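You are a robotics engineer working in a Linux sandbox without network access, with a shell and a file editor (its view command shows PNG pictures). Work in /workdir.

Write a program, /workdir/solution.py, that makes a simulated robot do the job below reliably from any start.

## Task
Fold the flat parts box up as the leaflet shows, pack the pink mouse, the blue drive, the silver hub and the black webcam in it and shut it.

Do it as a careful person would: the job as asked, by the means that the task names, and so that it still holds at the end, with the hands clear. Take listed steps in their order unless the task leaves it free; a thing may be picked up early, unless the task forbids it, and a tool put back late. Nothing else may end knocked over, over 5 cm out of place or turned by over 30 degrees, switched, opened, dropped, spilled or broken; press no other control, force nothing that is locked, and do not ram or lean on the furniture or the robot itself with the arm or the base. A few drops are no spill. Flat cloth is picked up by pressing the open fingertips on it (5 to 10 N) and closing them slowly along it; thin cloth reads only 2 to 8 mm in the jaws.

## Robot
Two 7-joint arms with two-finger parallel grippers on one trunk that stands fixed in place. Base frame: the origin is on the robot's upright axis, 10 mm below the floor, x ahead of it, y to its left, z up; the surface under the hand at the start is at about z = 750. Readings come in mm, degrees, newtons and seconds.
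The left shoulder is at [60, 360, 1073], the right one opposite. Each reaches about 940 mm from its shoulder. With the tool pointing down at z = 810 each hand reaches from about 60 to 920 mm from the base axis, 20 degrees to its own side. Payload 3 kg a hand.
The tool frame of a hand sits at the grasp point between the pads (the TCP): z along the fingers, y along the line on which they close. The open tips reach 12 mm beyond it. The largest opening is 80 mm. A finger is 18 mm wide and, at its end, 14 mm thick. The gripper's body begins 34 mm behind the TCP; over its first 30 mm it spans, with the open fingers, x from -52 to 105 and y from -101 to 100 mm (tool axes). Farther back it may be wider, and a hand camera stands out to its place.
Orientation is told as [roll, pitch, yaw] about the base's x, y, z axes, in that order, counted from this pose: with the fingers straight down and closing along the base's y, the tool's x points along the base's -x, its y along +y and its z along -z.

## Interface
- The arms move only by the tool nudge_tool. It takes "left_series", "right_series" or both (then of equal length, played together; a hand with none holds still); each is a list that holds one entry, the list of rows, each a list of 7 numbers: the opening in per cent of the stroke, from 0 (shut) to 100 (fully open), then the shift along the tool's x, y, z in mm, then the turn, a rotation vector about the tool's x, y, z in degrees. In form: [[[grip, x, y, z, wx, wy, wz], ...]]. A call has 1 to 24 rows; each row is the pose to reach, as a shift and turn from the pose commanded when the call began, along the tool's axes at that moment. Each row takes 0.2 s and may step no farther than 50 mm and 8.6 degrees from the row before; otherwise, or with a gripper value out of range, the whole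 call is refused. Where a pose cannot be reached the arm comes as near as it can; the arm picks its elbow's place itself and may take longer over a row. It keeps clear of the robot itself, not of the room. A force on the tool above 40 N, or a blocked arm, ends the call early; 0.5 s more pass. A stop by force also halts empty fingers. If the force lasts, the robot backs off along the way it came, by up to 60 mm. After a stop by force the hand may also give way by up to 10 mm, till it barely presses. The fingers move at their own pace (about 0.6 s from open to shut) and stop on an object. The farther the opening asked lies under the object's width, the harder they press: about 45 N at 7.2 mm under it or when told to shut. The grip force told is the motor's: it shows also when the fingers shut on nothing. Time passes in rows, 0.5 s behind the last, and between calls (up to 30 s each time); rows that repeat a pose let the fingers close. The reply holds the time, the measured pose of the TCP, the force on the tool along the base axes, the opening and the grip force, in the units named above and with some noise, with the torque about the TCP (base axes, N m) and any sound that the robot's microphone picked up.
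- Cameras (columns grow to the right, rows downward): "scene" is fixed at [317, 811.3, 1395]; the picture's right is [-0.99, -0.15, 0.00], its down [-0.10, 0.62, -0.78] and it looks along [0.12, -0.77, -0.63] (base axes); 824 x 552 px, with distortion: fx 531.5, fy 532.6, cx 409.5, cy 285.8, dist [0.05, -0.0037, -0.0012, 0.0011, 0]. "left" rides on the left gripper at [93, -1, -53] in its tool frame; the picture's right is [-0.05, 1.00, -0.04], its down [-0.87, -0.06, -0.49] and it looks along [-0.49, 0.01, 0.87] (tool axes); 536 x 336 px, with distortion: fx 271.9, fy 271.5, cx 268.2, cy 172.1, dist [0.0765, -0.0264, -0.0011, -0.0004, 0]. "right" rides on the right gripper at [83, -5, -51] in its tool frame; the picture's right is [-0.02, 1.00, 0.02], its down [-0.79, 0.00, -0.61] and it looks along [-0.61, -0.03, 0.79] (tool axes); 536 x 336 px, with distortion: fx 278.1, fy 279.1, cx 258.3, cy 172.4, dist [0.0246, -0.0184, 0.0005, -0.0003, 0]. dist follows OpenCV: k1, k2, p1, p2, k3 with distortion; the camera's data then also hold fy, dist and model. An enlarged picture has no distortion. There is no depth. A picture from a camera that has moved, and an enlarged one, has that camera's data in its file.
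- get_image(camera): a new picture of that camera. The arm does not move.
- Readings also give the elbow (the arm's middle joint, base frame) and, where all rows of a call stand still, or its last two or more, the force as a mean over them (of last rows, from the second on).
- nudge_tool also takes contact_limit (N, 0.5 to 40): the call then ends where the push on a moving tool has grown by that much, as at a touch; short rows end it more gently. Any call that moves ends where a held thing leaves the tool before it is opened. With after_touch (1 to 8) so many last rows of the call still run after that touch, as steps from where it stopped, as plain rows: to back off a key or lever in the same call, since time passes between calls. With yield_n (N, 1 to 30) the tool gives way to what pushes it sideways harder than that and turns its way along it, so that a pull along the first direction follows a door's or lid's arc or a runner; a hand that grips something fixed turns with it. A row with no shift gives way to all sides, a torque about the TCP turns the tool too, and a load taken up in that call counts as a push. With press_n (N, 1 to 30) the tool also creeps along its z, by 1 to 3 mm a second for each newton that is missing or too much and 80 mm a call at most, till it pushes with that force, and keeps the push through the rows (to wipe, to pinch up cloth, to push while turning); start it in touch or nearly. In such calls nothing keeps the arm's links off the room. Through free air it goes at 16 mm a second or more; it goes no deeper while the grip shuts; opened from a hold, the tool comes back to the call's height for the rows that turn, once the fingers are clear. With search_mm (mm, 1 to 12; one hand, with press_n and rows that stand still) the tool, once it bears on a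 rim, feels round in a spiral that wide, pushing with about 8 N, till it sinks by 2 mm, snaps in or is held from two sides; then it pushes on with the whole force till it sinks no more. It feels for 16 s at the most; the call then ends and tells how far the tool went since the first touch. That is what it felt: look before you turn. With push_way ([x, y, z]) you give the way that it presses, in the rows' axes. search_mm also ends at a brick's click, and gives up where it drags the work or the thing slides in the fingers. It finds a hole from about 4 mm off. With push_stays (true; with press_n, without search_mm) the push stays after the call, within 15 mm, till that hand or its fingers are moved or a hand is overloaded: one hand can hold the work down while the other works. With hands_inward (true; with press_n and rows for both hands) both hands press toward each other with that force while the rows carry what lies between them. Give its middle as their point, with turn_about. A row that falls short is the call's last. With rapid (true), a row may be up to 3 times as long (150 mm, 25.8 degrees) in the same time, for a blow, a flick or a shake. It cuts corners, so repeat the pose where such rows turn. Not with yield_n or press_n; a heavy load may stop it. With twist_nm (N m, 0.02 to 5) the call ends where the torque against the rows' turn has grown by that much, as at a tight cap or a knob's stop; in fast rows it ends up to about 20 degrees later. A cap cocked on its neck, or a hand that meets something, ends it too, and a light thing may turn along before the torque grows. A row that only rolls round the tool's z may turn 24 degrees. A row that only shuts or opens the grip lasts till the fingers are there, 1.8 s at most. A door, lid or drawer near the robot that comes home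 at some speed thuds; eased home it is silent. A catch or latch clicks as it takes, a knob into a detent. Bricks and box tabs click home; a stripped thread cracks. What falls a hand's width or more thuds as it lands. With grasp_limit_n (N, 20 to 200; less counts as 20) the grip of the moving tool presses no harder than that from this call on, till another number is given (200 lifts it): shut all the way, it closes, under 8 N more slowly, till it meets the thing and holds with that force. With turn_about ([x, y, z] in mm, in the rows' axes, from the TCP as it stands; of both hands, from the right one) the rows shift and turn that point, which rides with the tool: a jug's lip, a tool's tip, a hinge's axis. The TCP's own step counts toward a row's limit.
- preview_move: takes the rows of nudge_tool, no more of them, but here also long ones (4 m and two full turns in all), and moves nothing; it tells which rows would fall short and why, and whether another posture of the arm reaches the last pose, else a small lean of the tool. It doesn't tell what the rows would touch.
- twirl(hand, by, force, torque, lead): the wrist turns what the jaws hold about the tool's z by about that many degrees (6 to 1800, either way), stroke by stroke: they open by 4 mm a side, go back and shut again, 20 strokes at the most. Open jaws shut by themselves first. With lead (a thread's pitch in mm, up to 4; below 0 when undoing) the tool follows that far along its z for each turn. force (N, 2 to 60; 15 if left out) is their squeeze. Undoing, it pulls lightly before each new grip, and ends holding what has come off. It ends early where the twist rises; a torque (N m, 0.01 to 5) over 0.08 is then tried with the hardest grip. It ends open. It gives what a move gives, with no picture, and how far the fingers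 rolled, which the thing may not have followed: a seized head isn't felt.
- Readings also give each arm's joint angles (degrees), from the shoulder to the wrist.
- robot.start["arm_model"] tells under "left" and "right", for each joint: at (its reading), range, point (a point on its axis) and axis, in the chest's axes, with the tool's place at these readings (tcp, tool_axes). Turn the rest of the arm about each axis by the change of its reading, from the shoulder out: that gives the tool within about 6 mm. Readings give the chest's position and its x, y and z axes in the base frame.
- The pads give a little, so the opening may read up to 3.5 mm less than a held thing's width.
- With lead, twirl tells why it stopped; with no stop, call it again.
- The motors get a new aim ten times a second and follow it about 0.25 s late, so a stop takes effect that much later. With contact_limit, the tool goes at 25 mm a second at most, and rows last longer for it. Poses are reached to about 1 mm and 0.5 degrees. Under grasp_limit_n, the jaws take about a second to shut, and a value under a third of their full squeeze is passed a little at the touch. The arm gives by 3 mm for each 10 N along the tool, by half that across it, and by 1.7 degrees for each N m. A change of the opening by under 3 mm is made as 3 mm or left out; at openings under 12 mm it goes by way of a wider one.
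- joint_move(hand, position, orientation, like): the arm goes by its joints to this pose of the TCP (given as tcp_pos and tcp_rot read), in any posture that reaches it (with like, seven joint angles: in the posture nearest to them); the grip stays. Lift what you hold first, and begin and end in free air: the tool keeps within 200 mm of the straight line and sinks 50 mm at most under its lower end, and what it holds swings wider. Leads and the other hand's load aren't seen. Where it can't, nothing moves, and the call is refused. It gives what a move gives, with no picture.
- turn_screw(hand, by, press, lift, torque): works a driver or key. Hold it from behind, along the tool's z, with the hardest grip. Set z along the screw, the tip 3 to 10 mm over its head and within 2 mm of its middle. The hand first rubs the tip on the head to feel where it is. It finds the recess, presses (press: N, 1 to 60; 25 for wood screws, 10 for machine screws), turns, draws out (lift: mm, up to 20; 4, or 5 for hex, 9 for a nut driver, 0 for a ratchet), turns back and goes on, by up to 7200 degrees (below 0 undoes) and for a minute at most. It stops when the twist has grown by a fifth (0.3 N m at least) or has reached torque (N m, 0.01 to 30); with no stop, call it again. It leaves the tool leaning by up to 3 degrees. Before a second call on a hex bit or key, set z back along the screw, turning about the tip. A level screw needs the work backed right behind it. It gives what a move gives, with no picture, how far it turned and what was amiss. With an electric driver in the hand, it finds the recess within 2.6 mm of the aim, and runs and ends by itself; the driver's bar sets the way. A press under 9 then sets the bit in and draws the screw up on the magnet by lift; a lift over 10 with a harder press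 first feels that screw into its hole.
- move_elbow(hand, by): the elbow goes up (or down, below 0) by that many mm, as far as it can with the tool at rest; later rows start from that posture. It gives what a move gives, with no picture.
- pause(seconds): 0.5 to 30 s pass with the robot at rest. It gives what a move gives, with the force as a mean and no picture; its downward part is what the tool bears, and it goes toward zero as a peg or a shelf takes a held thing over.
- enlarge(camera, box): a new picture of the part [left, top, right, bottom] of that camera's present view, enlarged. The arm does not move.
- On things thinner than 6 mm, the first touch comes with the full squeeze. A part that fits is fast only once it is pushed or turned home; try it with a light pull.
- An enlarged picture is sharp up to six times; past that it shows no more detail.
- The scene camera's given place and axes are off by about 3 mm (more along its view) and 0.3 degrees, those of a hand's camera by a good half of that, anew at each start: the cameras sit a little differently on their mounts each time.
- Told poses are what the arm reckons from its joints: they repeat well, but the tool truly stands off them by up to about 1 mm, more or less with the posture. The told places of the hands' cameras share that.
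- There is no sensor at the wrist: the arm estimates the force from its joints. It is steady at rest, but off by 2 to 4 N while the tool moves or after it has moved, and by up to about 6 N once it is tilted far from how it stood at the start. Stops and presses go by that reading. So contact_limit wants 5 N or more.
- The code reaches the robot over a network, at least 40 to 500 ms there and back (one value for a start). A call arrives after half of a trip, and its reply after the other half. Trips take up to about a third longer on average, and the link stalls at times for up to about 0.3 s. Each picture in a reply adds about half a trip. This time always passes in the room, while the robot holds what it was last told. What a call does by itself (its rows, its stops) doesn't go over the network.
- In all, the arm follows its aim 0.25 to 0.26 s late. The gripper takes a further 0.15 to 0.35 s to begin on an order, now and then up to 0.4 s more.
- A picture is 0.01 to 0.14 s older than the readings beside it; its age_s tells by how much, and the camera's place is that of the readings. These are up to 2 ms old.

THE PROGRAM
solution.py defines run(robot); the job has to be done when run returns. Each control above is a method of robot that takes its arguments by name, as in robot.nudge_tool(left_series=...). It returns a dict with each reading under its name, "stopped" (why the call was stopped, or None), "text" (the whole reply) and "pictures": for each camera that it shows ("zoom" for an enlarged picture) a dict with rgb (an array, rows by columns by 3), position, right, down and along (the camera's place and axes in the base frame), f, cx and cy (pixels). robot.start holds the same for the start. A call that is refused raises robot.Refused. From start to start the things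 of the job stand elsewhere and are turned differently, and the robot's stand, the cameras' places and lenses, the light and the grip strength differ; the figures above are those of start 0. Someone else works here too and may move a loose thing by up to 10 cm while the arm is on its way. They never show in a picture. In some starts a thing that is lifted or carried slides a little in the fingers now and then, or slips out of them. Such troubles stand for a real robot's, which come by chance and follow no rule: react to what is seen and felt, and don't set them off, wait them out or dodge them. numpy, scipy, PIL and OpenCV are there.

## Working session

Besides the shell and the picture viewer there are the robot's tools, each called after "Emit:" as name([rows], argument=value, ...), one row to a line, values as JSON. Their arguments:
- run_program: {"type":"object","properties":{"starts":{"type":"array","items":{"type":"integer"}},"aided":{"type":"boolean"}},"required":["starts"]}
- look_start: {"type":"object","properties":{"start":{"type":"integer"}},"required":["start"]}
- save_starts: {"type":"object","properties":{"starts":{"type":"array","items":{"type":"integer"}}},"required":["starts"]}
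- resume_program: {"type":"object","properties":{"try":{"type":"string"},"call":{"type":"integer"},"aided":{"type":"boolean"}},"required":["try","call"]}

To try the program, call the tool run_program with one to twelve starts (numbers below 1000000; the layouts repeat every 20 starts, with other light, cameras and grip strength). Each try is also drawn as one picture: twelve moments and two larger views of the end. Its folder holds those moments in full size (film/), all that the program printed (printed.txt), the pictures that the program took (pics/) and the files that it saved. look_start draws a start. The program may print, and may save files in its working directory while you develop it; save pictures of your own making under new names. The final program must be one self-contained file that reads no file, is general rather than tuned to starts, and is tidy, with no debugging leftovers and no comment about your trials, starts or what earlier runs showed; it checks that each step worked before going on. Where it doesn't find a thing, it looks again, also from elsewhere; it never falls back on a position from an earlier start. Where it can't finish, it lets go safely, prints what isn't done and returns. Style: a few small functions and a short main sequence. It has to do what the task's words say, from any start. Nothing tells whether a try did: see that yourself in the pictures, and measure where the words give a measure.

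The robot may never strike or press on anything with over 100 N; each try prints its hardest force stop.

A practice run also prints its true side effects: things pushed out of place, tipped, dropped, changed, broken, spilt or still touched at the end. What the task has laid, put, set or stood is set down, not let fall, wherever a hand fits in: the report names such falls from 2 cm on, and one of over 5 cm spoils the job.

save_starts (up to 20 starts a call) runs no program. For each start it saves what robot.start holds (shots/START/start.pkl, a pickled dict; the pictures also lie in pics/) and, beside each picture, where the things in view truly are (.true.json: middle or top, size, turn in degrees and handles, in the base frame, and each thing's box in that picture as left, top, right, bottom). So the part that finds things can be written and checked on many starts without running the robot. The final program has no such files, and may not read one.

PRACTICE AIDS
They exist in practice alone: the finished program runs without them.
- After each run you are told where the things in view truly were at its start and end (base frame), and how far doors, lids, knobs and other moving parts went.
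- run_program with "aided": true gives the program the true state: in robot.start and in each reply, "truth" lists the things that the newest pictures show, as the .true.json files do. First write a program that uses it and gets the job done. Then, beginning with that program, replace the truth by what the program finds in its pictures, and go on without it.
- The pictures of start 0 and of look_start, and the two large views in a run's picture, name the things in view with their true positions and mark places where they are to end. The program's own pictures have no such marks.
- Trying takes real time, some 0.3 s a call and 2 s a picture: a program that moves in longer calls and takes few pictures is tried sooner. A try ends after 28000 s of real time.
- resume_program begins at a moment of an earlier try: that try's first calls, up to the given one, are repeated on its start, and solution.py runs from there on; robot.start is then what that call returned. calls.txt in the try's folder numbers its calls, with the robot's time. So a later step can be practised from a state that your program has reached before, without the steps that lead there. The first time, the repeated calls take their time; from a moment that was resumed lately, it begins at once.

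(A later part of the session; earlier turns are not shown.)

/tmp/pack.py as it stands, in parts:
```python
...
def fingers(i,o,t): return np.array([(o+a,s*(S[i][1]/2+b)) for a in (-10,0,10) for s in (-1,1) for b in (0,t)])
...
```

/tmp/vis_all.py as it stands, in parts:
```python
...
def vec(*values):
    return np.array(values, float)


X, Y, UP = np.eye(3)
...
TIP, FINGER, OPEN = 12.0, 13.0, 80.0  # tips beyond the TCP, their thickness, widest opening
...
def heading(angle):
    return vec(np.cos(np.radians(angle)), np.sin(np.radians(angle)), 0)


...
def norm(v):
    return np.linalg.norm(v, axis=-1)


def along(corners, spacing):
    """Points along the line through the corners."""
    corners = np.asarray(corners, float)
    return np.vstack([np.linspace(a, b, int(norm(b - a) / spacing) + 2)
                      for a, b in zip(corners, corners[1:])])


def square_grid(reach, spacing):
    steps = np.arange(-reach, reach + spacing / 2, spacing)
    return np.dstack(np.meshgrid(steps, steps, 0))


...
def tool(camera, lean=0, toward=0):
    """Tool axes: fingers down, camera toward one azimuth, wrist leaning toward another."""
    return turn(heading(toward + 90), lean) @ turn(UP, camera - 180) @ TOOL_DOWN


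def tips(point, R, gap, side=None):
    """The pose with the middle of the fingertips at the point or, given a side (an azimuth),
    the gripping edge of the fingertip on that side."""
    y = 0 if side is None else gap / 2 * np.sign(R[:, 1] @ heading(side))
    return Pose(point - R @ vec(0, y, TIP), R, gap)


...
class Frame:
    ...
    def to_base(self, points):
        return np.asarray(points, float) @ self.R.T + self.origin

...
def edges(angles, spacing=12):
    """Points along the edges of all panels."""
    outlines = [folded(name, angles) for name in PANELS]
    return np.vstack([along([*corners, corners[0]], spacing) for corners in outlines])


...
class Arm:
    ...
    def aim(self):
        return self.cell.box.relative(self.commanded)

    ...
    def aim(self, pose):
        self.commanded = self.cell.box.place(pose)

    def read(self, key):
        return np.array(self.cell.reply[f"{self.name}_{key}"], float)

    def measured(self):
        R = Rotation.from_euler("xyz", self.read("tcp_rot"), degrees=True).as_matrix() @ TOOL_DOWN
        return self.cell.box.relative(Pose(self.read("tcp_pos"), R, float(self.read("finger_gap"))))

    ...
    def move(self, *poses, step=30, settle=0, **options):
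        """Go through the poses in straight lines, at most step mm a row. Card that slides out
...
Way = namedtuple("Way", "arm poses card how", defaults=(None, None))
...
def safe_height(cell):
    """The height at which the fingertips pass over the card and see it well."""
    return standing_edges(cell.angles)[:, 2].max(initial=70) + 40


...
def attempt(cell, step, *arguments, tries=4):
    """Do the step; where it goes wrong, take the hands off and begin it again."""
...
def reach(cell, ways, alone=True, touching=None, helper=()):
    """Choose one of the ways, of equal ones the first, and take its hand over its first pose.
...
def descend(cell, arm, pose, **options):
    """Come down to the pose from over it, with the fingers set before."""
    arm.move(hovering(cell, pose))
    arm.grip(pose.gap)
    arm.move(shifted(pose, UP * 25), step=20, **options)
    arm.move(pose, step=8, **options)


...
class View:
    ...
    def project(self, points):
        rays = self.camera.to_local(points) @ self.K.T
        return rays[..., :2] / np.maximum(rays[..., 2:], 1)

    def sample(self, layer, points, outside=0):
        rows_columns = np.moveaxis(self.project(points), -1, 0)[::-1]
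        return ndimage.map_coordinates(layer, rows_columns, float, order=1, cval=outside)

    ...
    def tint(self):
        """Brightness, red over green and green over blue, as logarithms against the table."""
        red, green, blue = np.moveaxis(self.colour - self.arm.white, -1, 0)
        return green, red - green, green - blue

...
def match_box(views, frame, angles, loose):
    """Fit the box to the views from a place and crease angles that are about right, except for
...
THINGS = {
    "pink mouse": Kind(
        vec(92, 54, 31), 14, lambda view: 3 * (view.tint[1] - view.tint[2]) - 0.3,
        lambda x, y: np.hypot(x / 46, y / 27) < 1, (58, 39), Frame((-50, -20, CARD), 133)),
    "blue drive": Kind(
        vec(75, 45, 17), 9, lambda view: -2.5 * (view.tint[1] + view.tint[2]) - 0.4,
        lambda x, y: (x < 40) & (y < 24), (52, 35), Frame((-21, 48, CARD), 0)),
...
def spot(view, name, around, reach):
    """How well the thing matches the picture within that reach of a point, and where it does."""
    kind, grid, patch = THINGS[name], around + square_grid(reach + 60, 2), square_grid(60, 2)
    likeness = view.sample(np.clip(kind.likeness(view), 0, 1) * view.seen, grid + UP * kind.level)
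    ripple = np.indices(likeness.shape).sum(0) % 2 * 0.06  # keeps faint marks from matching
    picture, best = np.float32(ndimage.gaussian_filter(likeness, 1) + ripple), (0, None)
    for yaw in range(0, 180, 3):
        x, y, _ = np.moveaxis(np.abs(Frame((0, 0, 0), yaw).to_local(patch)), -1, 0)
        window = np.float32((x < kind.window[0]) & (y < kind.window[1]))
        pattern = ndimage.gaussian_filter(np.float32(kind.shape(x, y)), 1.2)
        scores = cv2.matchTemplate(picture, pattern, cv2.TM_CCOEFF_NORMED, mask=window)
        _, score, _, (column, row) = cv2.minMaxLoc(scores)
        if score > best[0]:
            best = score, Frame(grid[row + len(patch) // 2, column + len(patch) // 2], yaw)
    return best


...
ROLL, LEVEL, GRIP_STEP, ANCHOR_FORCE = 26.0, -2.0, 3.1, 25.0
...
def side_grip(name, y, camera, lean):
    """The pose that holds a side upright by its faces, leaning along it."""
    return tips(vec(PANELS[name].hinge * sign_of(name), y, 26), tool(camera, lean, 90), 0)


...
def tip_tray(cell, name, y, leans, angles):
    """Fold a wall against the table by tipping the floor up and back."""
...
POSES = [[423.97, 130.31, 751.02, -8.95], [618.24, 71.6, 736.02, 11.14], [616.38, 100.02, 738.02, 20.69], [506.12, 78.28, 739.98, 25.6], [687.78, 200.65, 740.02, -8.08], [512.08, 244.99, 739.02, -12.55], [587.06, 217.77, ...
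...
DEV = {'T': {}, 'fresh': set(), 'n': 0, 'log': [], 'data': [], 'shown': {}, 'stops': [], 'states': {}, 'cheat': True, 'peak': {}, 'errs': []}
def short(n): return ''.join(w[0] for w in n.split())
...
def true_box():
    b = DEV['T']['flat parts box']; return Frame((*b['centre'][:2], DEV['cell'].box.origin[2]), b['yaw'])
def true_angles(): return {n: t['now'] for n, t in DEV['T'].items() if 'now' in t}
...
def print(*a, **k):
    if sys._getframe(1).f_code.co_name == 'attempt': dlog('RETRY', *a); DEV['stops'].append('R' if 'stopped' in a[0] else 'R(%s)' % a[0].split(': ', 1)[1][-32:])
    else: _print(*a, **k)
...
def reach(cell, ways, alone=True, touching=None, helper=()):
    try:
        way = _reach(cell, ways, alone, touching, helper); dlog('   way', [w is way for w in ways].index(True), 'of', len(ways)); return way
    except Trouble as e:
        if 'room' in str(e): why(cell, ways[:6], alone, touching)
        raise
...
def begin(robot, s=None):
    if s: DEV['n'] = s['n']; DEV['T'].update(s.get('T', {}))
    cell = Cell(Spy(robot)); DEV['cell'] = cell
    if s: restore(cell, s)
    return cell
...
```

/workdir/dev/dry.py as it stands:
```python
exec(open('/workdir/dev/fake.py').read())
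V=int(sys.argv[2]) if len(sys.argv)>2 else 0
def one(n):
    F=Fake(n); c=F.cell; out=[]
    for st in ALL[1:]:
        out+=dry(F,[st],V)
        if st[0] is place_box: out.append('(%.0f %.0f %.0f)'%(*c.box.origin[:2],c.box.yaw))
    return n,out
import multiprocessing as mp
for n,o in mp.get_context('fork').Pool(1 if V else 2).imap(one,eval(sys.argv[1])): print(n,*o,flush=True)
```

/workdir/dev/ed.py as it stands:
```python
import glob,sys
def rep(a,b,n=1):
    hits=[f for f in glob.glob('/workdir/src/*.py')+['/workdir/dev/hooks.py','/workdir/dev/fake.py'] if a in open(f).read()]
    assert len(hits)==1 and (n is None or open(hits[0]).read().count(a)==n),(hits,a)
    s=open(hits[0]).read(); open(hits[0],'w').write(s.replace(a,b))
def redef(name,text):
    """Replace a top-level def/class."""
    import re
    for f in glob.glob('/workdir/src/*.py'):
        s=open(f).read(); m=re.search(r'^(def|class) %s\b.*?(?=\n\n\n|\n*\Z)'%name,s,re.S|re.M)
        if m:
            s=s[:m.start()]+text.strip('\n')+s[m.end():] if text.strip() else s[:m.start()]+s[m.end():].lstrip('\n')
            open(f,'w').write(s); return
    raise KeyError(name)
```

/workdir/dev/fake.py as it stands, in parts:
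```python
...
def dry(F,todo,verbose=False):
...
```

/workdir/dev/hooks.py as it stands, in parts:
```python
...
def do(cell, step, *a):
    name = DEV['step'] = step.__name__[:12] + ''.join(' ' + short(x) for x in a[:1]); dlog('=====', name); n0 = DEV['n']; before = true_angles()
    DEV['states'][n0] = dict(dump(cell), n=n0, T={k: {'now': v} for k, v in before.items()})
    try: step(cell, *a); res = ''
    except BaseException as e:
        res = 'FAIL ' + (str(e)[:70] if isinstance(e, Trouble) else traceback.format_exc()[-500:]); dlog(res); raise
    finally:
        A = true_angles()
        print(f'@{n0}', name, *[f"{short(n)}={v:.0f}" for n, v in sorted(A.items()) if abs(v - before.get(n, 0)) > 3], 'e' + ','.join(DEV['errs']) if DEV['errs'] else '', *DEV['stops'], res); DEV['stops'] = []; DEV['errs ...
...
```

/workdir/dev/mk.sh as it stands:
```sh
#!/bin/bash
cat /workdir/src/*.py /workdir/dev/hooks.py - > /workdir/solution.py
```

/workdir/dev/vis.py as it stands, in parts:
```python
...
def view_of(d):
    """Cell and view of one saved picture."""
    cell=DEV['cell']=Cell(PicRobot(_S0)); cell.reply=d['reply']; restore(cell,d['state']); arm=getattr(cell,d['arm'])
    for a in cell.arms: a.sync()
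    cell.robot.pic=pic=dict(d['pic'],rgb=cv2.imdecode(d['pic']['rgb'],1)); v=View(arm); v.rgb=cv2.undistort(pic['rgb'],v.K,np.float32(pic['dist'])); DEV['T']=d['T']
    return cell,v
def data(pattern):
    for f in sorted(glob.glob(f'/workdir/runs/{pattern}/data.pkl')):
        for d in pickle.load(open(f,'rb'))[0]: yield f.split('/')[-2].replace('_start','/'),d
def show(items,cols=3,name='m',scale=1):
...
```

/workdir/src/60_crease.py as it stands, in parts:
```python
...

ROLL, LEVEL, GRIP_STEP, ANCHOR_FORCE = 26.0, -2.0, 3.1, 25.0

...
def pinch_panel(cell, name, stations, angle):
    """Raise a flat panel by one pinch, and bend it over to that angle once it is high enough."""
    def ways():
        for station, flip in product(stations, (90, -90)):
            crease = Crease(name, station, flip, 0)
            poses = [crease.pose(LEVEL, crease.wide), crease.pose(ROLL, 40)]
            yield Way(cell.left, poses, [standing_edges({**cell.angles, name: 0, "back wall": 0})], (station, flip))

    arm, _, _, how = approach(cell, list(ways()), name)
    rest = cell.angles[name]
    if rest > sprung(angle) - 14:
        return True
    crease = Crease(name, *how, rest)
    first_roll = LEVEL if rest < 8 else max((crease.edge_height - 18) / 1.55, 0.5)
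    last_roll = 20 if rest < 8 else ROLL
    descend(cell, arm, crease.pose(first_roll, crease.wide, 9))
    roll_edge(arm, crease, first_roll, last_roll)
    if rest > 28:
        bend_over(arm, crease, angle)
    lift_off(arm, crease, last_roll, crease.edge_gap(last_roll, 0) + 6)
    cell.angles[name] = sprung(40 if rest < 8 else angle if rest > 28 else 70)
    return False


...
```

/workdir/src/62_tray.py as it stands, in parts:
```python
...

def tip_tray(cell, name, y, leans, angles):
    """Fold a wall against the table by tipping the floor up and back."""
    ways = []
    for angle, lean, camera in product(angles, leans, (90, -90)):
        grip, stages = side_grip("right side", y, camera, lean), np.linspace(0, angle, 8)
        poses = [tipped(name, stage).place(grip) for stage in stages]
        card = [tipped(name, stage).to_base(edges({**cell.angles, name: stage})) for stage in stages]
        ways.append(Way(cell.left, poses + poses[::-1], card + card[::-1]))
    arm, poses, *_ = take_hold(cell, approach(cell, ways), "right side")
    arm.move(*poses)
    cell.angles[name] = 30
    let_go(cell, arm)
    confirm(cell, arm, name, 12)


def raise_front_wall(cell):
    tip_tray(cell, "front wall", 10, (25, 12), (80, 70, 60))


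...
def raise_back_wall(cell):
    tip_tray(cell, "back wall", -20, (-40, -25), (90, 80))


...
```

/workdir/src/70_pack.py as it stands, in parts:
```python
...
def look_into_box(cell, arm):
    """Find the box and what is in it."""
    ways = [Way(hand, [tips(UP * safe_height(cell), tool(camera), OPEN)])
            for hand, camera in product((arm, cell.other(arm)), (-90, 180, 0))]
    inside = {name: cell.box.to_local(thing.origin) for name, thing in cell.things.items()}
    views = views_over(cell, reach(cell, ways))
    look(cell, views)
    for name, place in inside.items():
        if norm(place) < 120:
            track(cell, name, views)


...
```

```bash
cd /workdir && for r in runs/101_* runs/098_*; do echo -n "$r: "; grep -h "take_hold" $r/log.txt | grep -o "g[0-9.]*:[0-9]*N" | tr '\n' ' '; echo -n " | "; grep -h "lift_left r\|roll_fron" $r/log.txt | grep -o "g[0-9.]*:[1-9][0-9]N" | uniq | head -5| tr '\n' ' ';  echo; done
dev/mk.sh <<E
S = $(dev/st 101 35 314)
def run(robot):
    cell = begin(robot, S); cell.box = true_box(); DEV['step']='x'
    grip = side_grip("right side", 10, 90, 25); arm = cell.left
    reach(cell, [Way(arm, [grip])]); descend(cell, arm, grip._replace(gap=35))
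    def f(t): print(t, arm.measured().gap, arm.read('grip_force'), cell.reply['clock'])
    for lim in (45, 200, 30):
        arm.move(grip._replace(gap=9), grip, settle=1, grasp_limit_n=lim); f(('a', lim))
        arm.move(grip, settle=8); f('wait')
        arm.move(grip, settle=2, grasp_limit_n=lim); f('again')
        arm.grip(20)
        arm.grip(0, grasp_limit_n=lim); f(('b', lim))
        arm.grip(20)
        arm.move(grip, settle=8, grasp_limit_n=lim); f(('c', lim))
        arm.grip(35)
E
```

```text
runs/101_start20: g2.8:28N g2.8:28N g2.8:14N g2.8:28N g2.8:28N g2.8:28N g2.8:28N g2.8:28N g2.8:28N g2.8:28N g2.8:28N g2.8:28N g9.6:28N g2.8:28N  | g2.4:28N g2.4:29N g29.2:11N g18.8:21N g10.0:26N 
runs/101_start22: g2.9:20N g2.9:20N g2.9:7N g2.9:20N g2.9:20N g2.9:21N g2.9:21N g2.9:20N g2.9:19N  | g2.9:20N g2.6:20N 
runs/101_start26: g2.8:24N g2.8:24N g2.8:25N g2.8:24N g2.8:24N g2.8:24N g2.8:24N g2.8:23N g2.8:24N g2.8:24N g2.8:24N g2.8:24N g9.6:24N g2.8:24N  | g2.6:24N g2.4:24N g25.4:20N g10.4:12N g9.2:21N 
runs/101_start32: g2.3:37N  | 
runs/101_start35: g2.9:14N g2.9:14N g3.1:8N g2.9:20N g2.9:20N g2.9:20N g2.9:20N g2.9:20N g2.9:20N  | g6.6:11N g2.6:20N 
runs/101_start37: g2.4:26N g2.7:38N g2.7:38N g2.7:38N g2.7:37N g2.7:38N g2.7:38N g2.7:38N g2.7:38N g2.7:38N g2.7:37N g2.7:38N g9.5:38N g2.7:38N  | g2.4:38N g2.0:38N g11.6:20N g9.9:36N g9.2:33N 
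runs/098_start1: g3.0:12N g2.7:36N g3.0:10N g2.7:36N g2.7:36N g2.7:36N g2.7:36N g2.7:36N g2.7:36N g2.7:36N g2.7:36N g2.7:36N g9.6:36N  | g2.1:35N g11.4:35N g9.9:33N g9.3:31N g10.2:35N 
runs/098_start4: g2.4:34N g2.7:34N g2.7:34N g2.7:34N g2.7:34N g2.7:34N g2.7:34N g2.7:34N g2.7:34N g2.7:34N g2.7:33N g2.7:34N g9.5:34N  | g2.4:33N g2.4:34N g11.2:34N g9.9:32N g9.2:30N 
runs/098_start9: g2.8:34N g2.8:34N g2.8:34N g2.8:34N g2.8:34N g2.8:34N g2.8:34N g2.8:34N g2.8:34N g2.8:34N g2.8:34N g2.8:34N g9.6:34N  | g2.5:34N g2.2:34N g11.2:33N g9.9:32N g9.3:29N 
```

Emit:
resume_program(try="101_start35", call=314, aided=true)

```text
start 35: the program ran to its end; ended at 697 s after 33 calls; force stops 0; side effects: none; picture: runs/102_start35/film.png
truly, at the start (base frame, mm): flat parts box middle [583.0, 200.0, 748.0], turned 56.0 degrees; pink mouse middle [664.0, -153.0, 760.0], turned 27.0 degrees; flat parts box inside top [581.0, 201.0, 749.0], turned 56.0 degrees; blue drive middle [748.0, -90.0, 755.0], turned -114.0 degrees; silver hub middle [642.0, -46.0, 756.0], turned 67.0 degrees; black webcam middle [508.0, -176.0, 759.0], turned 42.0 degrees; flat parts box back wall middle [497.0, 259.0, 748.0], turned to -0.0 degrees (shut 90.0, open 0.0); flat parts box left back ear middle [427.0, 156.0, 748.0], turned to 0.0 degrees (shut 90.0, open 0.0); flat parts box left side middle [513.0, 97.0, 748.0], turned to 0.0 degrees (shut 90.0, open 0.0); flat parts box lid middle [415.0, 315.0, 748.0], turned to -0.0 degrees (shut 90.0, open 0.0); flat parts box right back ear middle [567.0, 361.0, 748.0], turned to 0.0 degrees (shut 90.0, open 0.0); flat parts box right side middle [653.0, 302.0, 748.0], turned to -0.0 degrees (shut 90.0, open 0.0);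 flat parts box left lid wing middle [348.0, 222.0, 748.0], turned to 0.0 degrees (shut 90.0, open 0.0); flat parts box front wall middle [669.0, 141.0, 748.0], turned to -0.0 degrees (shut 90.0, open 0.0); flat parts box wall top middle [690.0, 126.0, 748.0], turned to -0.0 degrees (shut 90.0, open 0.0); flat parts box left front ear middle [601.0, 37.0, 748.0], turned to 0.0 degrees (shut 90.0, open 0.0)
truly, at the end (base frame, mm): flat parts box middle [547.0, 206.0, 748.0], turned -2.0 degrees; pink mouse middle [664.0, -153.0, 760.0], turned 27.0 degrees; flat parts box inside top [547.0, 208.0, 749.0], turned -2.0 degrees; blue drive middle [748.0, -90.0, 755.0], turned -114.0 degrees; silver hub middle [642.0, -46.0, 756.0], turned 67.0 degrees; black webcam middle [508.0, -176.0, 759.0], turned 42.0 degrees; flat parts box right side middle [648.0, 202.0, 770.0], turned to 89.9 degrees (shut 90.0, open 0.0); flat parts box right back ear middle [625.0, 282.0, 770.0], turned to 89.3 degrees (shut 90.0, open 0.0); flat parts box right front ear middle [617.0, 124.0, 770.0], turned to 86.6 degrees (shut 90.0, open 0.0); flat parts box back wall middle [550.0, 310.0, 748.0], turned to -0.0 degrees (shut 90.0, open 0.0); flat parts box front wall middle [543.0, 102.0, 748.0], turned to 0.0 degrees (shut 90.0, open 0.0); flat parts box wall top middle [542.0, 76.0, 748.0], turned to 0.7 degrees (shut 90.0, open 0.0); flat parts box left back ear middle [473.0, 288.0, 771.0], turned to 87.2 degrees (shut 90.0, open 0.0); flat parts box right lid wing middle [668.0, 408.0, 748.0], turned to 1.3 degrees (shut 90.0, open 0.0); flat parts box left front ear middle [470.0, 127.0, 771.0], turned to 84.2 degrees (shut 90.0, open 0.0); flat parts box inner wall middle [542.0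, 50.0, 748.0], turned to 0.9 degrees (shut 90.0, open 0.0)
truly, parts that move: flat parts box back wall turns from 90 (shut) to 0 (open) degrees: -0 at the start, -0.1 to 2.6 on the way, -0 at the end; flat parts box left back ear turns from 90 (shut) to 0 (open) degrees: 0 at the start, -44 to 143.9 on the way, 87.2 at the end; flat parts box left side turns from 90 (shut) to 0 (open) degrees: 0 at the start, 0 to 153.6 on the way, 88.4 at the end; flat parts box lid turns from 90 (shut) to 0 (open) degrees: -0 at the start, -0 to 9.9 on the way, 0 at the end; flat parts box right back ear turns from 90 (shut) to 0 (open) degrees: 0 at the start, -78.8 to 166.5 on the way, 89.3 at the end; flat parts box right side turns from 90 (shut) to 0 (open) degrees: -0 at the start, -0 to 163 on the way, 89.9 at the end; flat parts box left lid wing turns from 90 (shut) to 0 (open) degrees: 0 at the start, 0 to 0.1 on the way, 0.1 at the end; flat parts box front wall turns from 90 (shut) to 0 (open) degrees: -0 at the start, -1.4 to 1.1 on the way, 0 at the end
('a', 45) 2.9 20.1 652.5
wait 2.9 19.9 655.2
again 2.9 19.9 656.6
('b', 45) 2.9 19.6 659.9
('c', 45) 2.9 20.0 664.2
('a', 200) 2.9 19.8 667.7
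wait 2.9 20.1 670.3
again 2.9 20.1 671.8
('b', 200) 2.9 20.1 675.1
('c', 200) 2.9 19.8 679.8
('a', 30) 2.9 20.1 683.2
wait 2.9 20.0 685.9
again 2.9 20.2 687.3
('b', 30) 2.9 20.2 690.6
('c', 30) 2.9 19.9 695.1
```

```bash
cd /workdir && export OMP_NUM_THREADS=1 && cat > /tmp/b.py <<'E'
exec(open('/workdir/dev/vis.py').read())
rows=[]
for pat in ('101_start26','101_start37'):
    D=[d for r,d in data(pat) if d['tag'][1]=='pack bw']
    for d in D[2:4]:
        cell,v=view_of(d); c=d['T']['black webcam']['centre']; u=np.int32(v.project(cell.box.to_base((0,0,20)))); h=int(272*130/norm(v.camera.origin-c))
        L=np.clip(THINGS['black webcam'].likeness(v),0,1)
        ims=[np.clip(v.rgb[...,::-1]*2.5,0,255),np.dstack([L*255]*3),np.dstack([(v.card+1)*127]*3),np.dstack([np.clip((v.tint[1]+v.tint[2])*300+60,0,255)]*3)]
        rows.append(np.hstack([cv2.resize(cv2.getRectSubPix(np.uint8(i),(2*h,2*h),tuple(map(float,u))),(260,260)) for i in ims]))
        print([ (round(spot(v,n,cell.things[n].origin,40)[0],2)) for n in THINGS], v.rgb[tuple(np.int32(v.project(c))[::-1])], v.rgb[tuple(np.int32(v.project(cell.box.to_base((70,-55,3))))[::-1])],np.exp(v.arm.white))
cv2.imwrite('pics/m.png',np.vstack(rows))
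E
python3 /tmp/b.py
```

```text
[0.99, 0.76, 0.88, 0.61] [28 29 33] [45 39 29] [ 98.9 101.4 106.2]
[0.99, 0.61, 0.87, 0.64] [34 34 35] [48 42 31] [ 98.9 101.4 106.2]
[0.95, 0.73, 0.97, 0.62] [31 33 37] [104 113 116] [137.8 147.9 144.5]
[0.98, 0.89, 0.98, 0.56] [31 32 35] [53 45 31] [137.8 147.9 144.5]
```

View /workdir/pics/m.png

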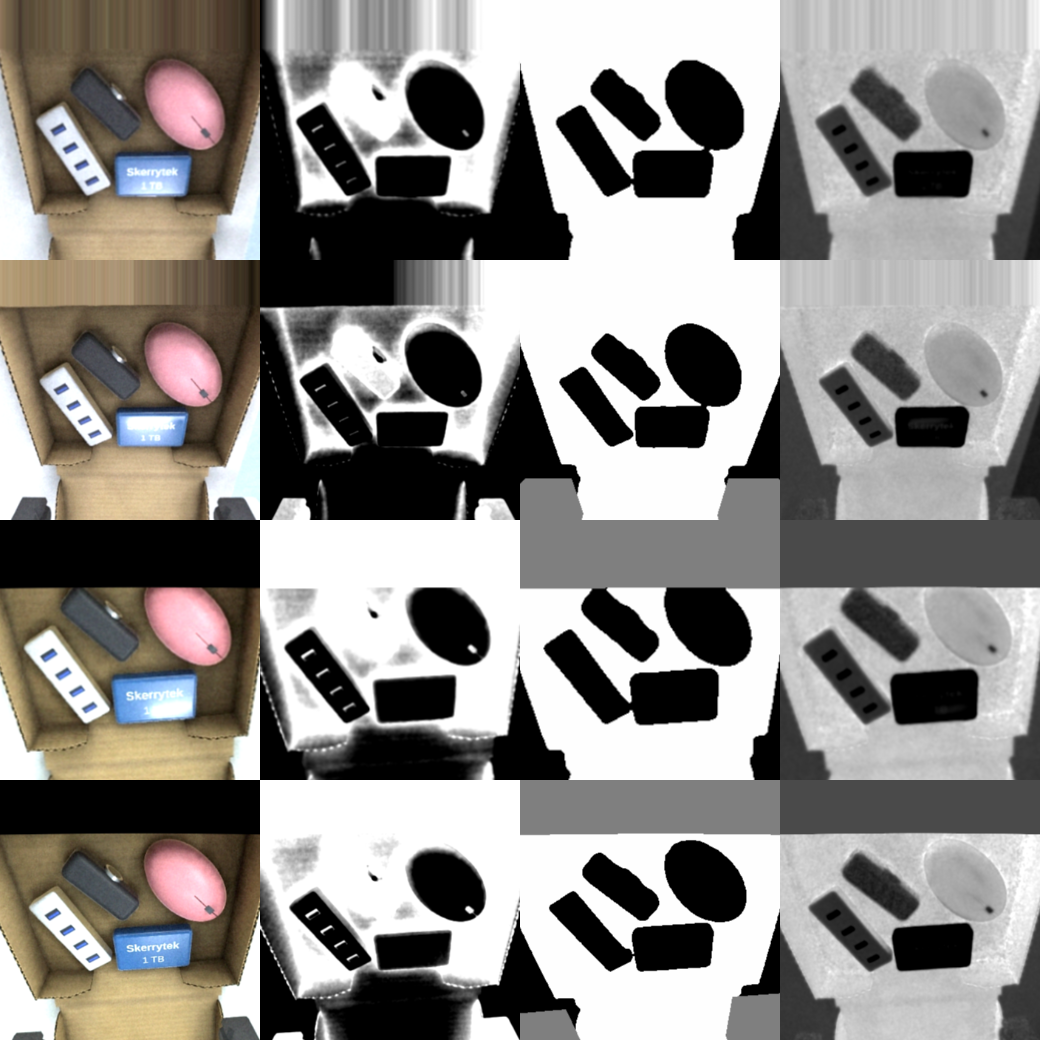

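```bash
cd /workdir && export OMP_NUM_THREADS=1 && python3 - <<'E'
import sys; sys.path.insert(0,'dev')
from ed import *
rep("np.clip(kind.likeness(view), 0, 1) * view.seen,","np.clip(kind.likeness(view), 0, 1) * (view.card < 0),")
rep("lambda view: -2.5 * (view.tint[1] + view.tint[2]) - 0.4,","lambda view: -6 * (view.tint[1] + view.tint[2]) - 0.9,")
E
cat > /tmp/b.py <<'E'
exec(open('/workdir/dev/vis.py').read())
from collections import defaultdict
R=defaultdict(list)
for r,d in data(sys.argv[1]):
    if not (d['tag'][1].startswith('pack') or d['tag'][0]=='lookouts' and d['n']<12): continue
    cell,v=view_of(d); cell.box.origin[2]=POSES[int(r.split('/')[1])%20][2]-1.5 if d['n']<12 else cell.box.origin[2]
    for n in THINGS:
        if n not in d['T']: continue
        c=vec(*d['T'][n]['centre'][:2],cell.box.origin[2]); vis=v.sample(v.seen,c+square_grid(35,35).reshape(-1,3)+UP*15).min()>.5
        s,f=spot(v,n,v.camera.origin+v.camera.R[:,2]*(v.camera.origin[2]-c[2])/-v.camera.R[2,2],300)
        if f is None: continue
        e=norm(f.origin-c)
        if e<15 and vis: R[n,'true'].append((round(s,2),round(e,1),r,d['n']))
        elif e>40 and n in d['fresh']: R[n,'false',vis].append((-round(s,2),round(e),r,d['n']))
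        elif e>40: R[n,'false','stale'].append((-round(s,2),round(e),r,d['n']))
for k,l in sorted(R.items(),key=str): print(k,len(l),[tuple(map(str,x)) for x in sorted(l)[:4]],max(x[1] for x in l) if k[1]=='true' else '')
E
cat > /tmp/a.py <<'E'
exec(open('/workdir/dev/vis.py').read())
from collections import defaultdict
R=defaultdict(list); prev=None; t0=time.time(); n=0
for pat in sys.argv[1:]:
  for r,d in data(pat):
    if d['tag'][0]=='look' and prev and prev['n']==d['n']-2 and prev['tag']==d['tag']:
        _,v0=view_of(prev); cell,v=view_of(d); A=true_angles(); loose=d['tag'][2] or (); arm=v.arm
        f,a,s=match_box([v,v0],cell.box,cell.angles,loose); t=true_box(); n+=1
        e=norm(t.to_base(arm.aim.p*(1,1,0))-f.to_base(arm.aim.p*(1,1,0)))
        bad=['%s%.0f%+.0f'%(short(k),A[k],a[k]-A[k]) for k in A if abs(a[k]-A[k])>(5 if k in loose else 9) and k in d['fresh'] and short(k) not in('wt','iw')]
        R['e'].append(e)
        if e>3.3 or bad or s<.8: print(r,d['n'],d['tag'][1][-8:],'e%.1f s%.2f'%(e,s),*bad,end=' | ')
    prev=d
print('\n',n,np.percentile(R['e'],[50,90,100]),(time.time()-t0)/n)
E
cp /tmp/a.py dev/evlook.py; cp /tmp/b.py dev/evspot.py
python3 /tmp/b.py '101_*' > /tmp/o1 & python3 /tmp/a.py '101_*' > /tmp/o2; wait; cat /tmp/o1 /tmp/o2 | tr -d "'"
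```

```text
(black webcam, false, np.False_) 22 [(-0.84, 567, 101/37, 727), (-0.77, 299, 101/20, 802), (-0.74, 470, 101/37, 8), (-0.72, 720, 101/26, 8)] 
(black webcam, false, np.True_) 2 [(-0.58, 486, 101/26, 811), (-0.23, 118, 101/20, 7)] 
(black webcam, true) 24 [(0.71, 11.2, 101/37, 761), (0.72, 5.5, 101/26, 741), (0.87, 1.8, 101/26, 5), (0.87, 3.3, 101/37, 712)] 11.2
(blue drive, false, np.False_) 16 [(-0.7, 551, 101/37, 708), (-0.69, 376, 101/37, 706), (-0.47, 697, 101/37, 744), (-0.35, 403, 101/35, 8)] 
(blue drive, false, np.True_) 3 [(-0.62, 212, 101/37, 8), (-0.46, 694, 101/22, 8), (-0.32, 647, 101/26, 8)] 
(blue drive, true) 32 [(0.67, 3.9, 101/26, 809), (0.68, 3.5, 101/26, 792), (0.72, 3.6, 101/26, 774), (0.79, 1.8, 101/37, 695)] 5.2
(pink mouse, false, np.False_) 14 [(-0.44, 346, 101/37, 712), (-0.36, 388, 101/37, 710), (-0.27, 506, 101/37, 727), (-0.26, 508, 101/37, 729)] 
(pink mouse, false, np.True_) 2 [(-0.31, 45, 101/22, 8), (-0.02, 634, 101/37, 8)] 
(pink mouse, true) 26 [(0.9, 7.3, 101/35, 5), (0.9, 7.8, 101/20, 4), (0.93, 2.1, 101/20, 798), (0.94, 6.2, 101/26, 777)] 7.8
(silver hub, false, np.False_) 18 [(-0.56, 743, 101/22, 8), (-0.54, 275, 101/37, 710), (-0.54, 366, 101/26, 772), (-0.54, 711, 101/37, 744)] 
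(silver hub, false, np.True_) 2 [(-0.5, 257, 101/20, 7), (-0.5, 613, 101/26, 811)] 
(silver hub, true) 26 [(0.82, 3.3, 101/26, 792), (0.83, 1.2, 101/26, 761), (0.83, 3.5, 101/26, 809), (0.84, 2.4, 101/26, 814)] 4.6
101/20 303 _ear rfe e0.9 s0.95 rs90+15 | 101/20 360 e_front_ e4.4 s0.97 rs87+9 | 101/20 373 e_front_ e1.7 s0.93 lfe87+10 | 101/20 604 panel rw e3.4 s0.95 | 101/20 629 panel lw e3.5 s1.00 | 101/22 209 _side rs e1.7 s0.99 rbe-40+13 | 101/22 318 e_front_ e5.1 s0.95 | 101/22 331 e_front_ e1.5 s0.89 lfe89+9 | 101/26 178 _side ls e2.0 s0.95 ls46-6 | 101/26 235 _side rs e0.5 s0.98 rbe-39+15 | 101/26 261 _ear lfe e1.2 s0.93 lfe90+8 | 101/26 317 _ear rbe e1.7 s0.94 lfe90+9 | 101/26 343 e_front_ e4.8 s0.78 lfe90+10 | 101/26 792 pack sh e1.7 s0.77 | 101/35 184 _side rs e3.6 s0.88 | 101/35 287 _ear lbe e0.6 s0.97 ls88-10 | 101/35 318 e_front_ e5.7 s0.83 rs86+11 | 101/35 331 e_front_ e1.7 s0.86 lfe83+13 | 101/37 32 panel rs e2.1 s0.99 rs0-6 | 101/37 516 panel rw e3.3 s1.00 rw85+8 | 101/37 598 panel lw e3.2 s1.00 lw92+9 | 101/37 624 _panel f e2.1 s0.97 lw92+10 | 101/37 673 _panel f e3.3 s0.98 lw92+9 | 
 187 [1.6 2.7 5.7] 0.6405764518574597
```

```bash
cd /workdir && export OMP_NUM_THREADS=1 && cat > /tmp/c.py <<'E'
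exec(open('/workdir/dev/vis.py').read())
items=[]
W={('101/37',727):'black webcam',('101/20',802):'black webcam',('101/37',761):'black webcam',('101/26',741):'black webcam',('101/26',809):'blue drive',('101/26',343):0,('101/35',318):0,('101/22',318):0,('101/22',316):0}
for r,d in data('101_*'):
    if (r,d['n']) in W:
        n=W[r,d['n']]; cell,v=view_of(d)
        if n:
            s,f=spot(v,n,v.camera.origin+v.camera.R[:,2]*(v.camera.origin[2]-cell.box.origin[2])/-v.camera.R[2,2],300)
            k=THINGS[n]; pts=f.to_base(along(vec((1,1,1),(1,-1,1),(-1,-1,1),(-1,1,1),(1,1,1))*k.size/2,4))
            v.rgb[...,1]=np.maximum(v.rgb[...,1],np.clip(k.likeness(v),0,1)*(v.card<0)*150)
        else: pts=true_box().to_base(edges(true_angles(),6)); v.rgb[v.card<0]//=2
        items.append((v,pts,r+' %d'%d['n']))
show(items,3,scale=.9)
E
python3 /tmp/c.py
```

```text
(no output)
```

View /workdir/pics/m.png

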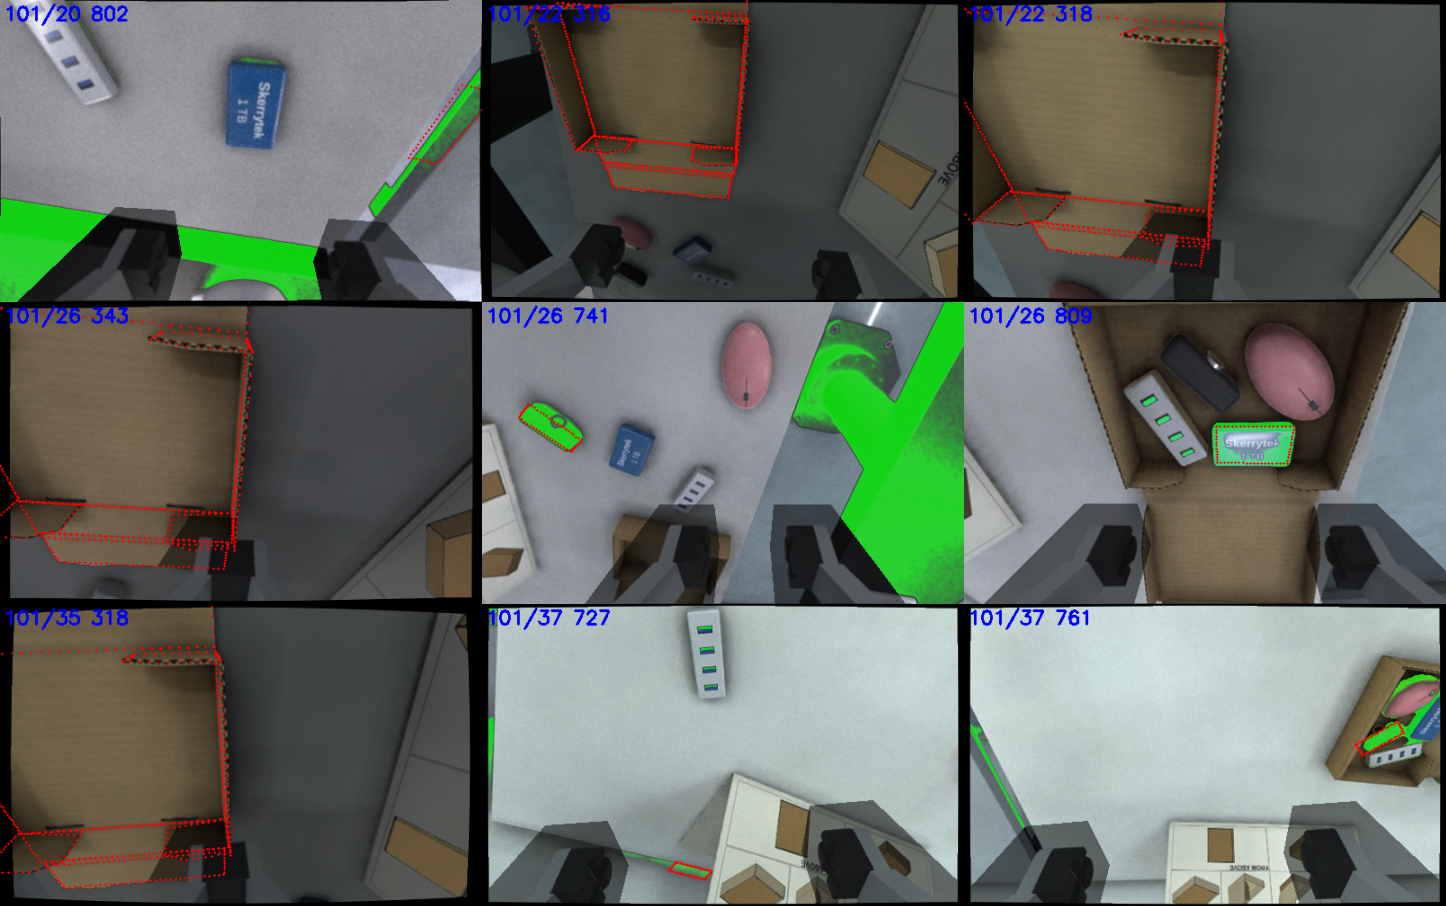

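```bash
cd /workdir && export OMP_NUM_THREADS=1 && python3 - <<'E'
import sys; sys.path.insert(0,'dev')
from ed import *
rep("lambda view: -6 * (view.tint[1] + view.tint[2]) - 0.9,","lambda view: ndimage.binary_fill_holes(view.tint[1] + view.tint[2] < -0.26),")
rep("np.clip(kind.likeness(view), 0, 1) * (view.card < 0), grid + UP * kind.level)\n","""np.clip(kind.likeness(view), 0.0, 1.0) * (view.card < 0), grid + UP * kind.level)
    blobs, _ = ndimage.label(likeness > 0.3)
    too_long = [False] + [max(blobs[part].shape) > 75 for part in ndimage.find_objects(blobs)]
    likeness[np.array(too_long)[blobs]] = 0
""")
rep('''def tip_tray(cell, name, y, leans, angles):
    """Fold a wall against the table by tipping the floor up and back."""
    ways = []
    for angle, lean, camera in product(angles, leans, (90, -90)):''','''def tip_tray(cell, name, stations, leans, angles):
    """Fold a wall against the table by tipping the floor up and back. The nearer to the crease
    the side is held, the less it twists in the fingers."""
    ways = []
    for y, angle, lean, camera in product(stations, angles, leans, (90, -90)):''')
rep('tip_tray(cell, "front wall", 10, (25, 12), (80, 70, 60))','tip_tray(cell, "front wall", (-54,), (35, 25), (78, 68))')
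rep('tip_tray(cell, "back wall", -20, (-40, -25), (90, 80))','tip_tray(cell, "back wall", (35, 10), (-45, -33), (90, 80))')
rep("    try: step(cell, *a); res = ''","    try: attempt(cell, step, *a, tries=3); res = ''")
rep("Way(hand, [tips(UP * safe_height(cell), tool(camera), OPEN)])","Way(hand, [tips(UP * safe_height(cell) + 40 * heading(camera), tool(camera), OPEN)])")
rep("rest < 8","rest < FLAT",3)
rep("ROLL, LEVEL, GRIP_STEP, ANCHOR_FORCE = 26.0, -2.0, 3.1, 25.0","ROLL, LEVEL, FLAT = 26.0, -2.0, 9.5  # the hand's greatest and least roll; a panel's least angle\nGRIP_STEP, ANCHOR_FORCE = 3.1, 25.0")
s=open('dev/dry.py').read()
s=s.replace("        if st[0] is place_box","        if st[0] in (raise_front_wall, raise_back_wall): out.append('w'+''.join([l.split()[1] for l in DEV['log'] if ' way' in l][:1]))\n        if st[0] is place_box")
open('dev/dry.py','w').write(s)
E
grep -il "sound" runs/*/printed.txt runs/*/log.txt 2>/dev/null | tail -8; python3 dev/evspot.py '101_*' | tr -d "'" | cut -c1-150;  python3 dev/dry.py "range(20)"
```

```text
(black webcam, false, np.False_) 22 [(-0.74, 470, 101/37, 8), (-0.69, 511, 101/20, 800), (-0.67, 295, 101/35, 8), (-0.67, 340, 101/20, 802)] 
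(black webcam, false, np.True_) 2 [(-0.58, 486, 101/26, 811), (-0.23, 118, 101/20, 7)] 
(black webcam, true) 24 [(0.71, 11.2, 101/37, 761), (0.72, 5.5, 101/26, 741), (0.87, 1.8, 101/26, 5), (0.87, 3.3, 101/37, 712)] 11.2
(blue drive, false, np.False_) 16 [(-0.32, 553, 101/37, 727), (-0.32, 553, 101/37, 729), (-0.29, 739, 101/37, 744), (-0.15, 112, 101/37, 761)] 
(blue drive, false, np.True_) 3 [(-0.28, 106, 101/26, 8), (-0.19, 119, 101/37, 8), (-0.04, 354, 101/22, 8)] 
(blue drive, true) 32 [(0.8, 1.8, 101/37, 695), (0.84, 3.4, 101/35, 5), (0.87, 1.5, 101/26, 807), (0.88, 1.6, 101/26, 790)] 5.2
(pink mouse, false, np.False_) 14 [(-0.44, 346, 101/37, 712), (-0.36, 388, 101/37, 710), (-0.27, 506, 101/37, 727), (-0.26, 508, 101/37, 729)] 
(pink mouse, false, np.True_) 2 [(-0.31, 45, 101/22, 8), (-0.02, 634, 101/37, 8)] 
(pink mouse, true) 26 [(0.9, 7.3, 101/35, 5), (0.9, 7.8, 101/20, 4), (0.93, 2.1, 101/20, 798), (0.94, 6.2, 101/26, 777)] 7.8
(silver hub, false, np.False_) 18 [(-0.54, 275, 101/37, 710), (-0.54, 706, 101/37, 744), (-0.54, 745, 101/22, 8), (-0.51, 394, 101/26, 774)] 
(silver hub, false, np.True_) 2 [(-0.5, 613, 101/26, 811), (-0.49, 233, 101/20, 7)] 
(silver hub, true) 26 [(0.82, 3.3, 101/26, 792), (0.83, 1.2, 101/26, 761), (0.83, 3.5, 101/26, 809), (0.84, 2.4, 101/26, 814)] 4.6
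0 (458 199 -5) rfw/tip_tra!room w (478 192 -17) w11 w11
1 (528 150 -3) rfw/tip_tra!room w (535 157 -13) w10 w14
2 (564 135 -3) rfw/tip_tra!room w (557 148 -13) w10 w14
3 (527 153 -2) rfw/tip_tra!room w (540 153 -14) w10 w14
4 (641 217 -12) rfw/tip_tra!room w (621 144 -12) w10 w14
5 (539 201 -3) rfw/tip_tra!room w (539 148 -15) w10 w14
6 (541 213 -1) w7 (541 153 -13) w10 w14
7 (489 163 4) rfw/tip_tra!room w (476 256 -0) w10 w14
8 (514 149 -4) rfw/tip_tra!room w (514 156 -6) w10 w14
9 (449 270 7) rfw/tip_tra!room w (429 270 -11) w10 w14
10 (530 221 -1) w7 (530 154 -13) w10 w14
11 (527 208 -2) w7 (520 148 -4) w10 w14
Still running in the background as job /tmp/bash_jobs.1000/d7019d03c201 (pid 11060).
```

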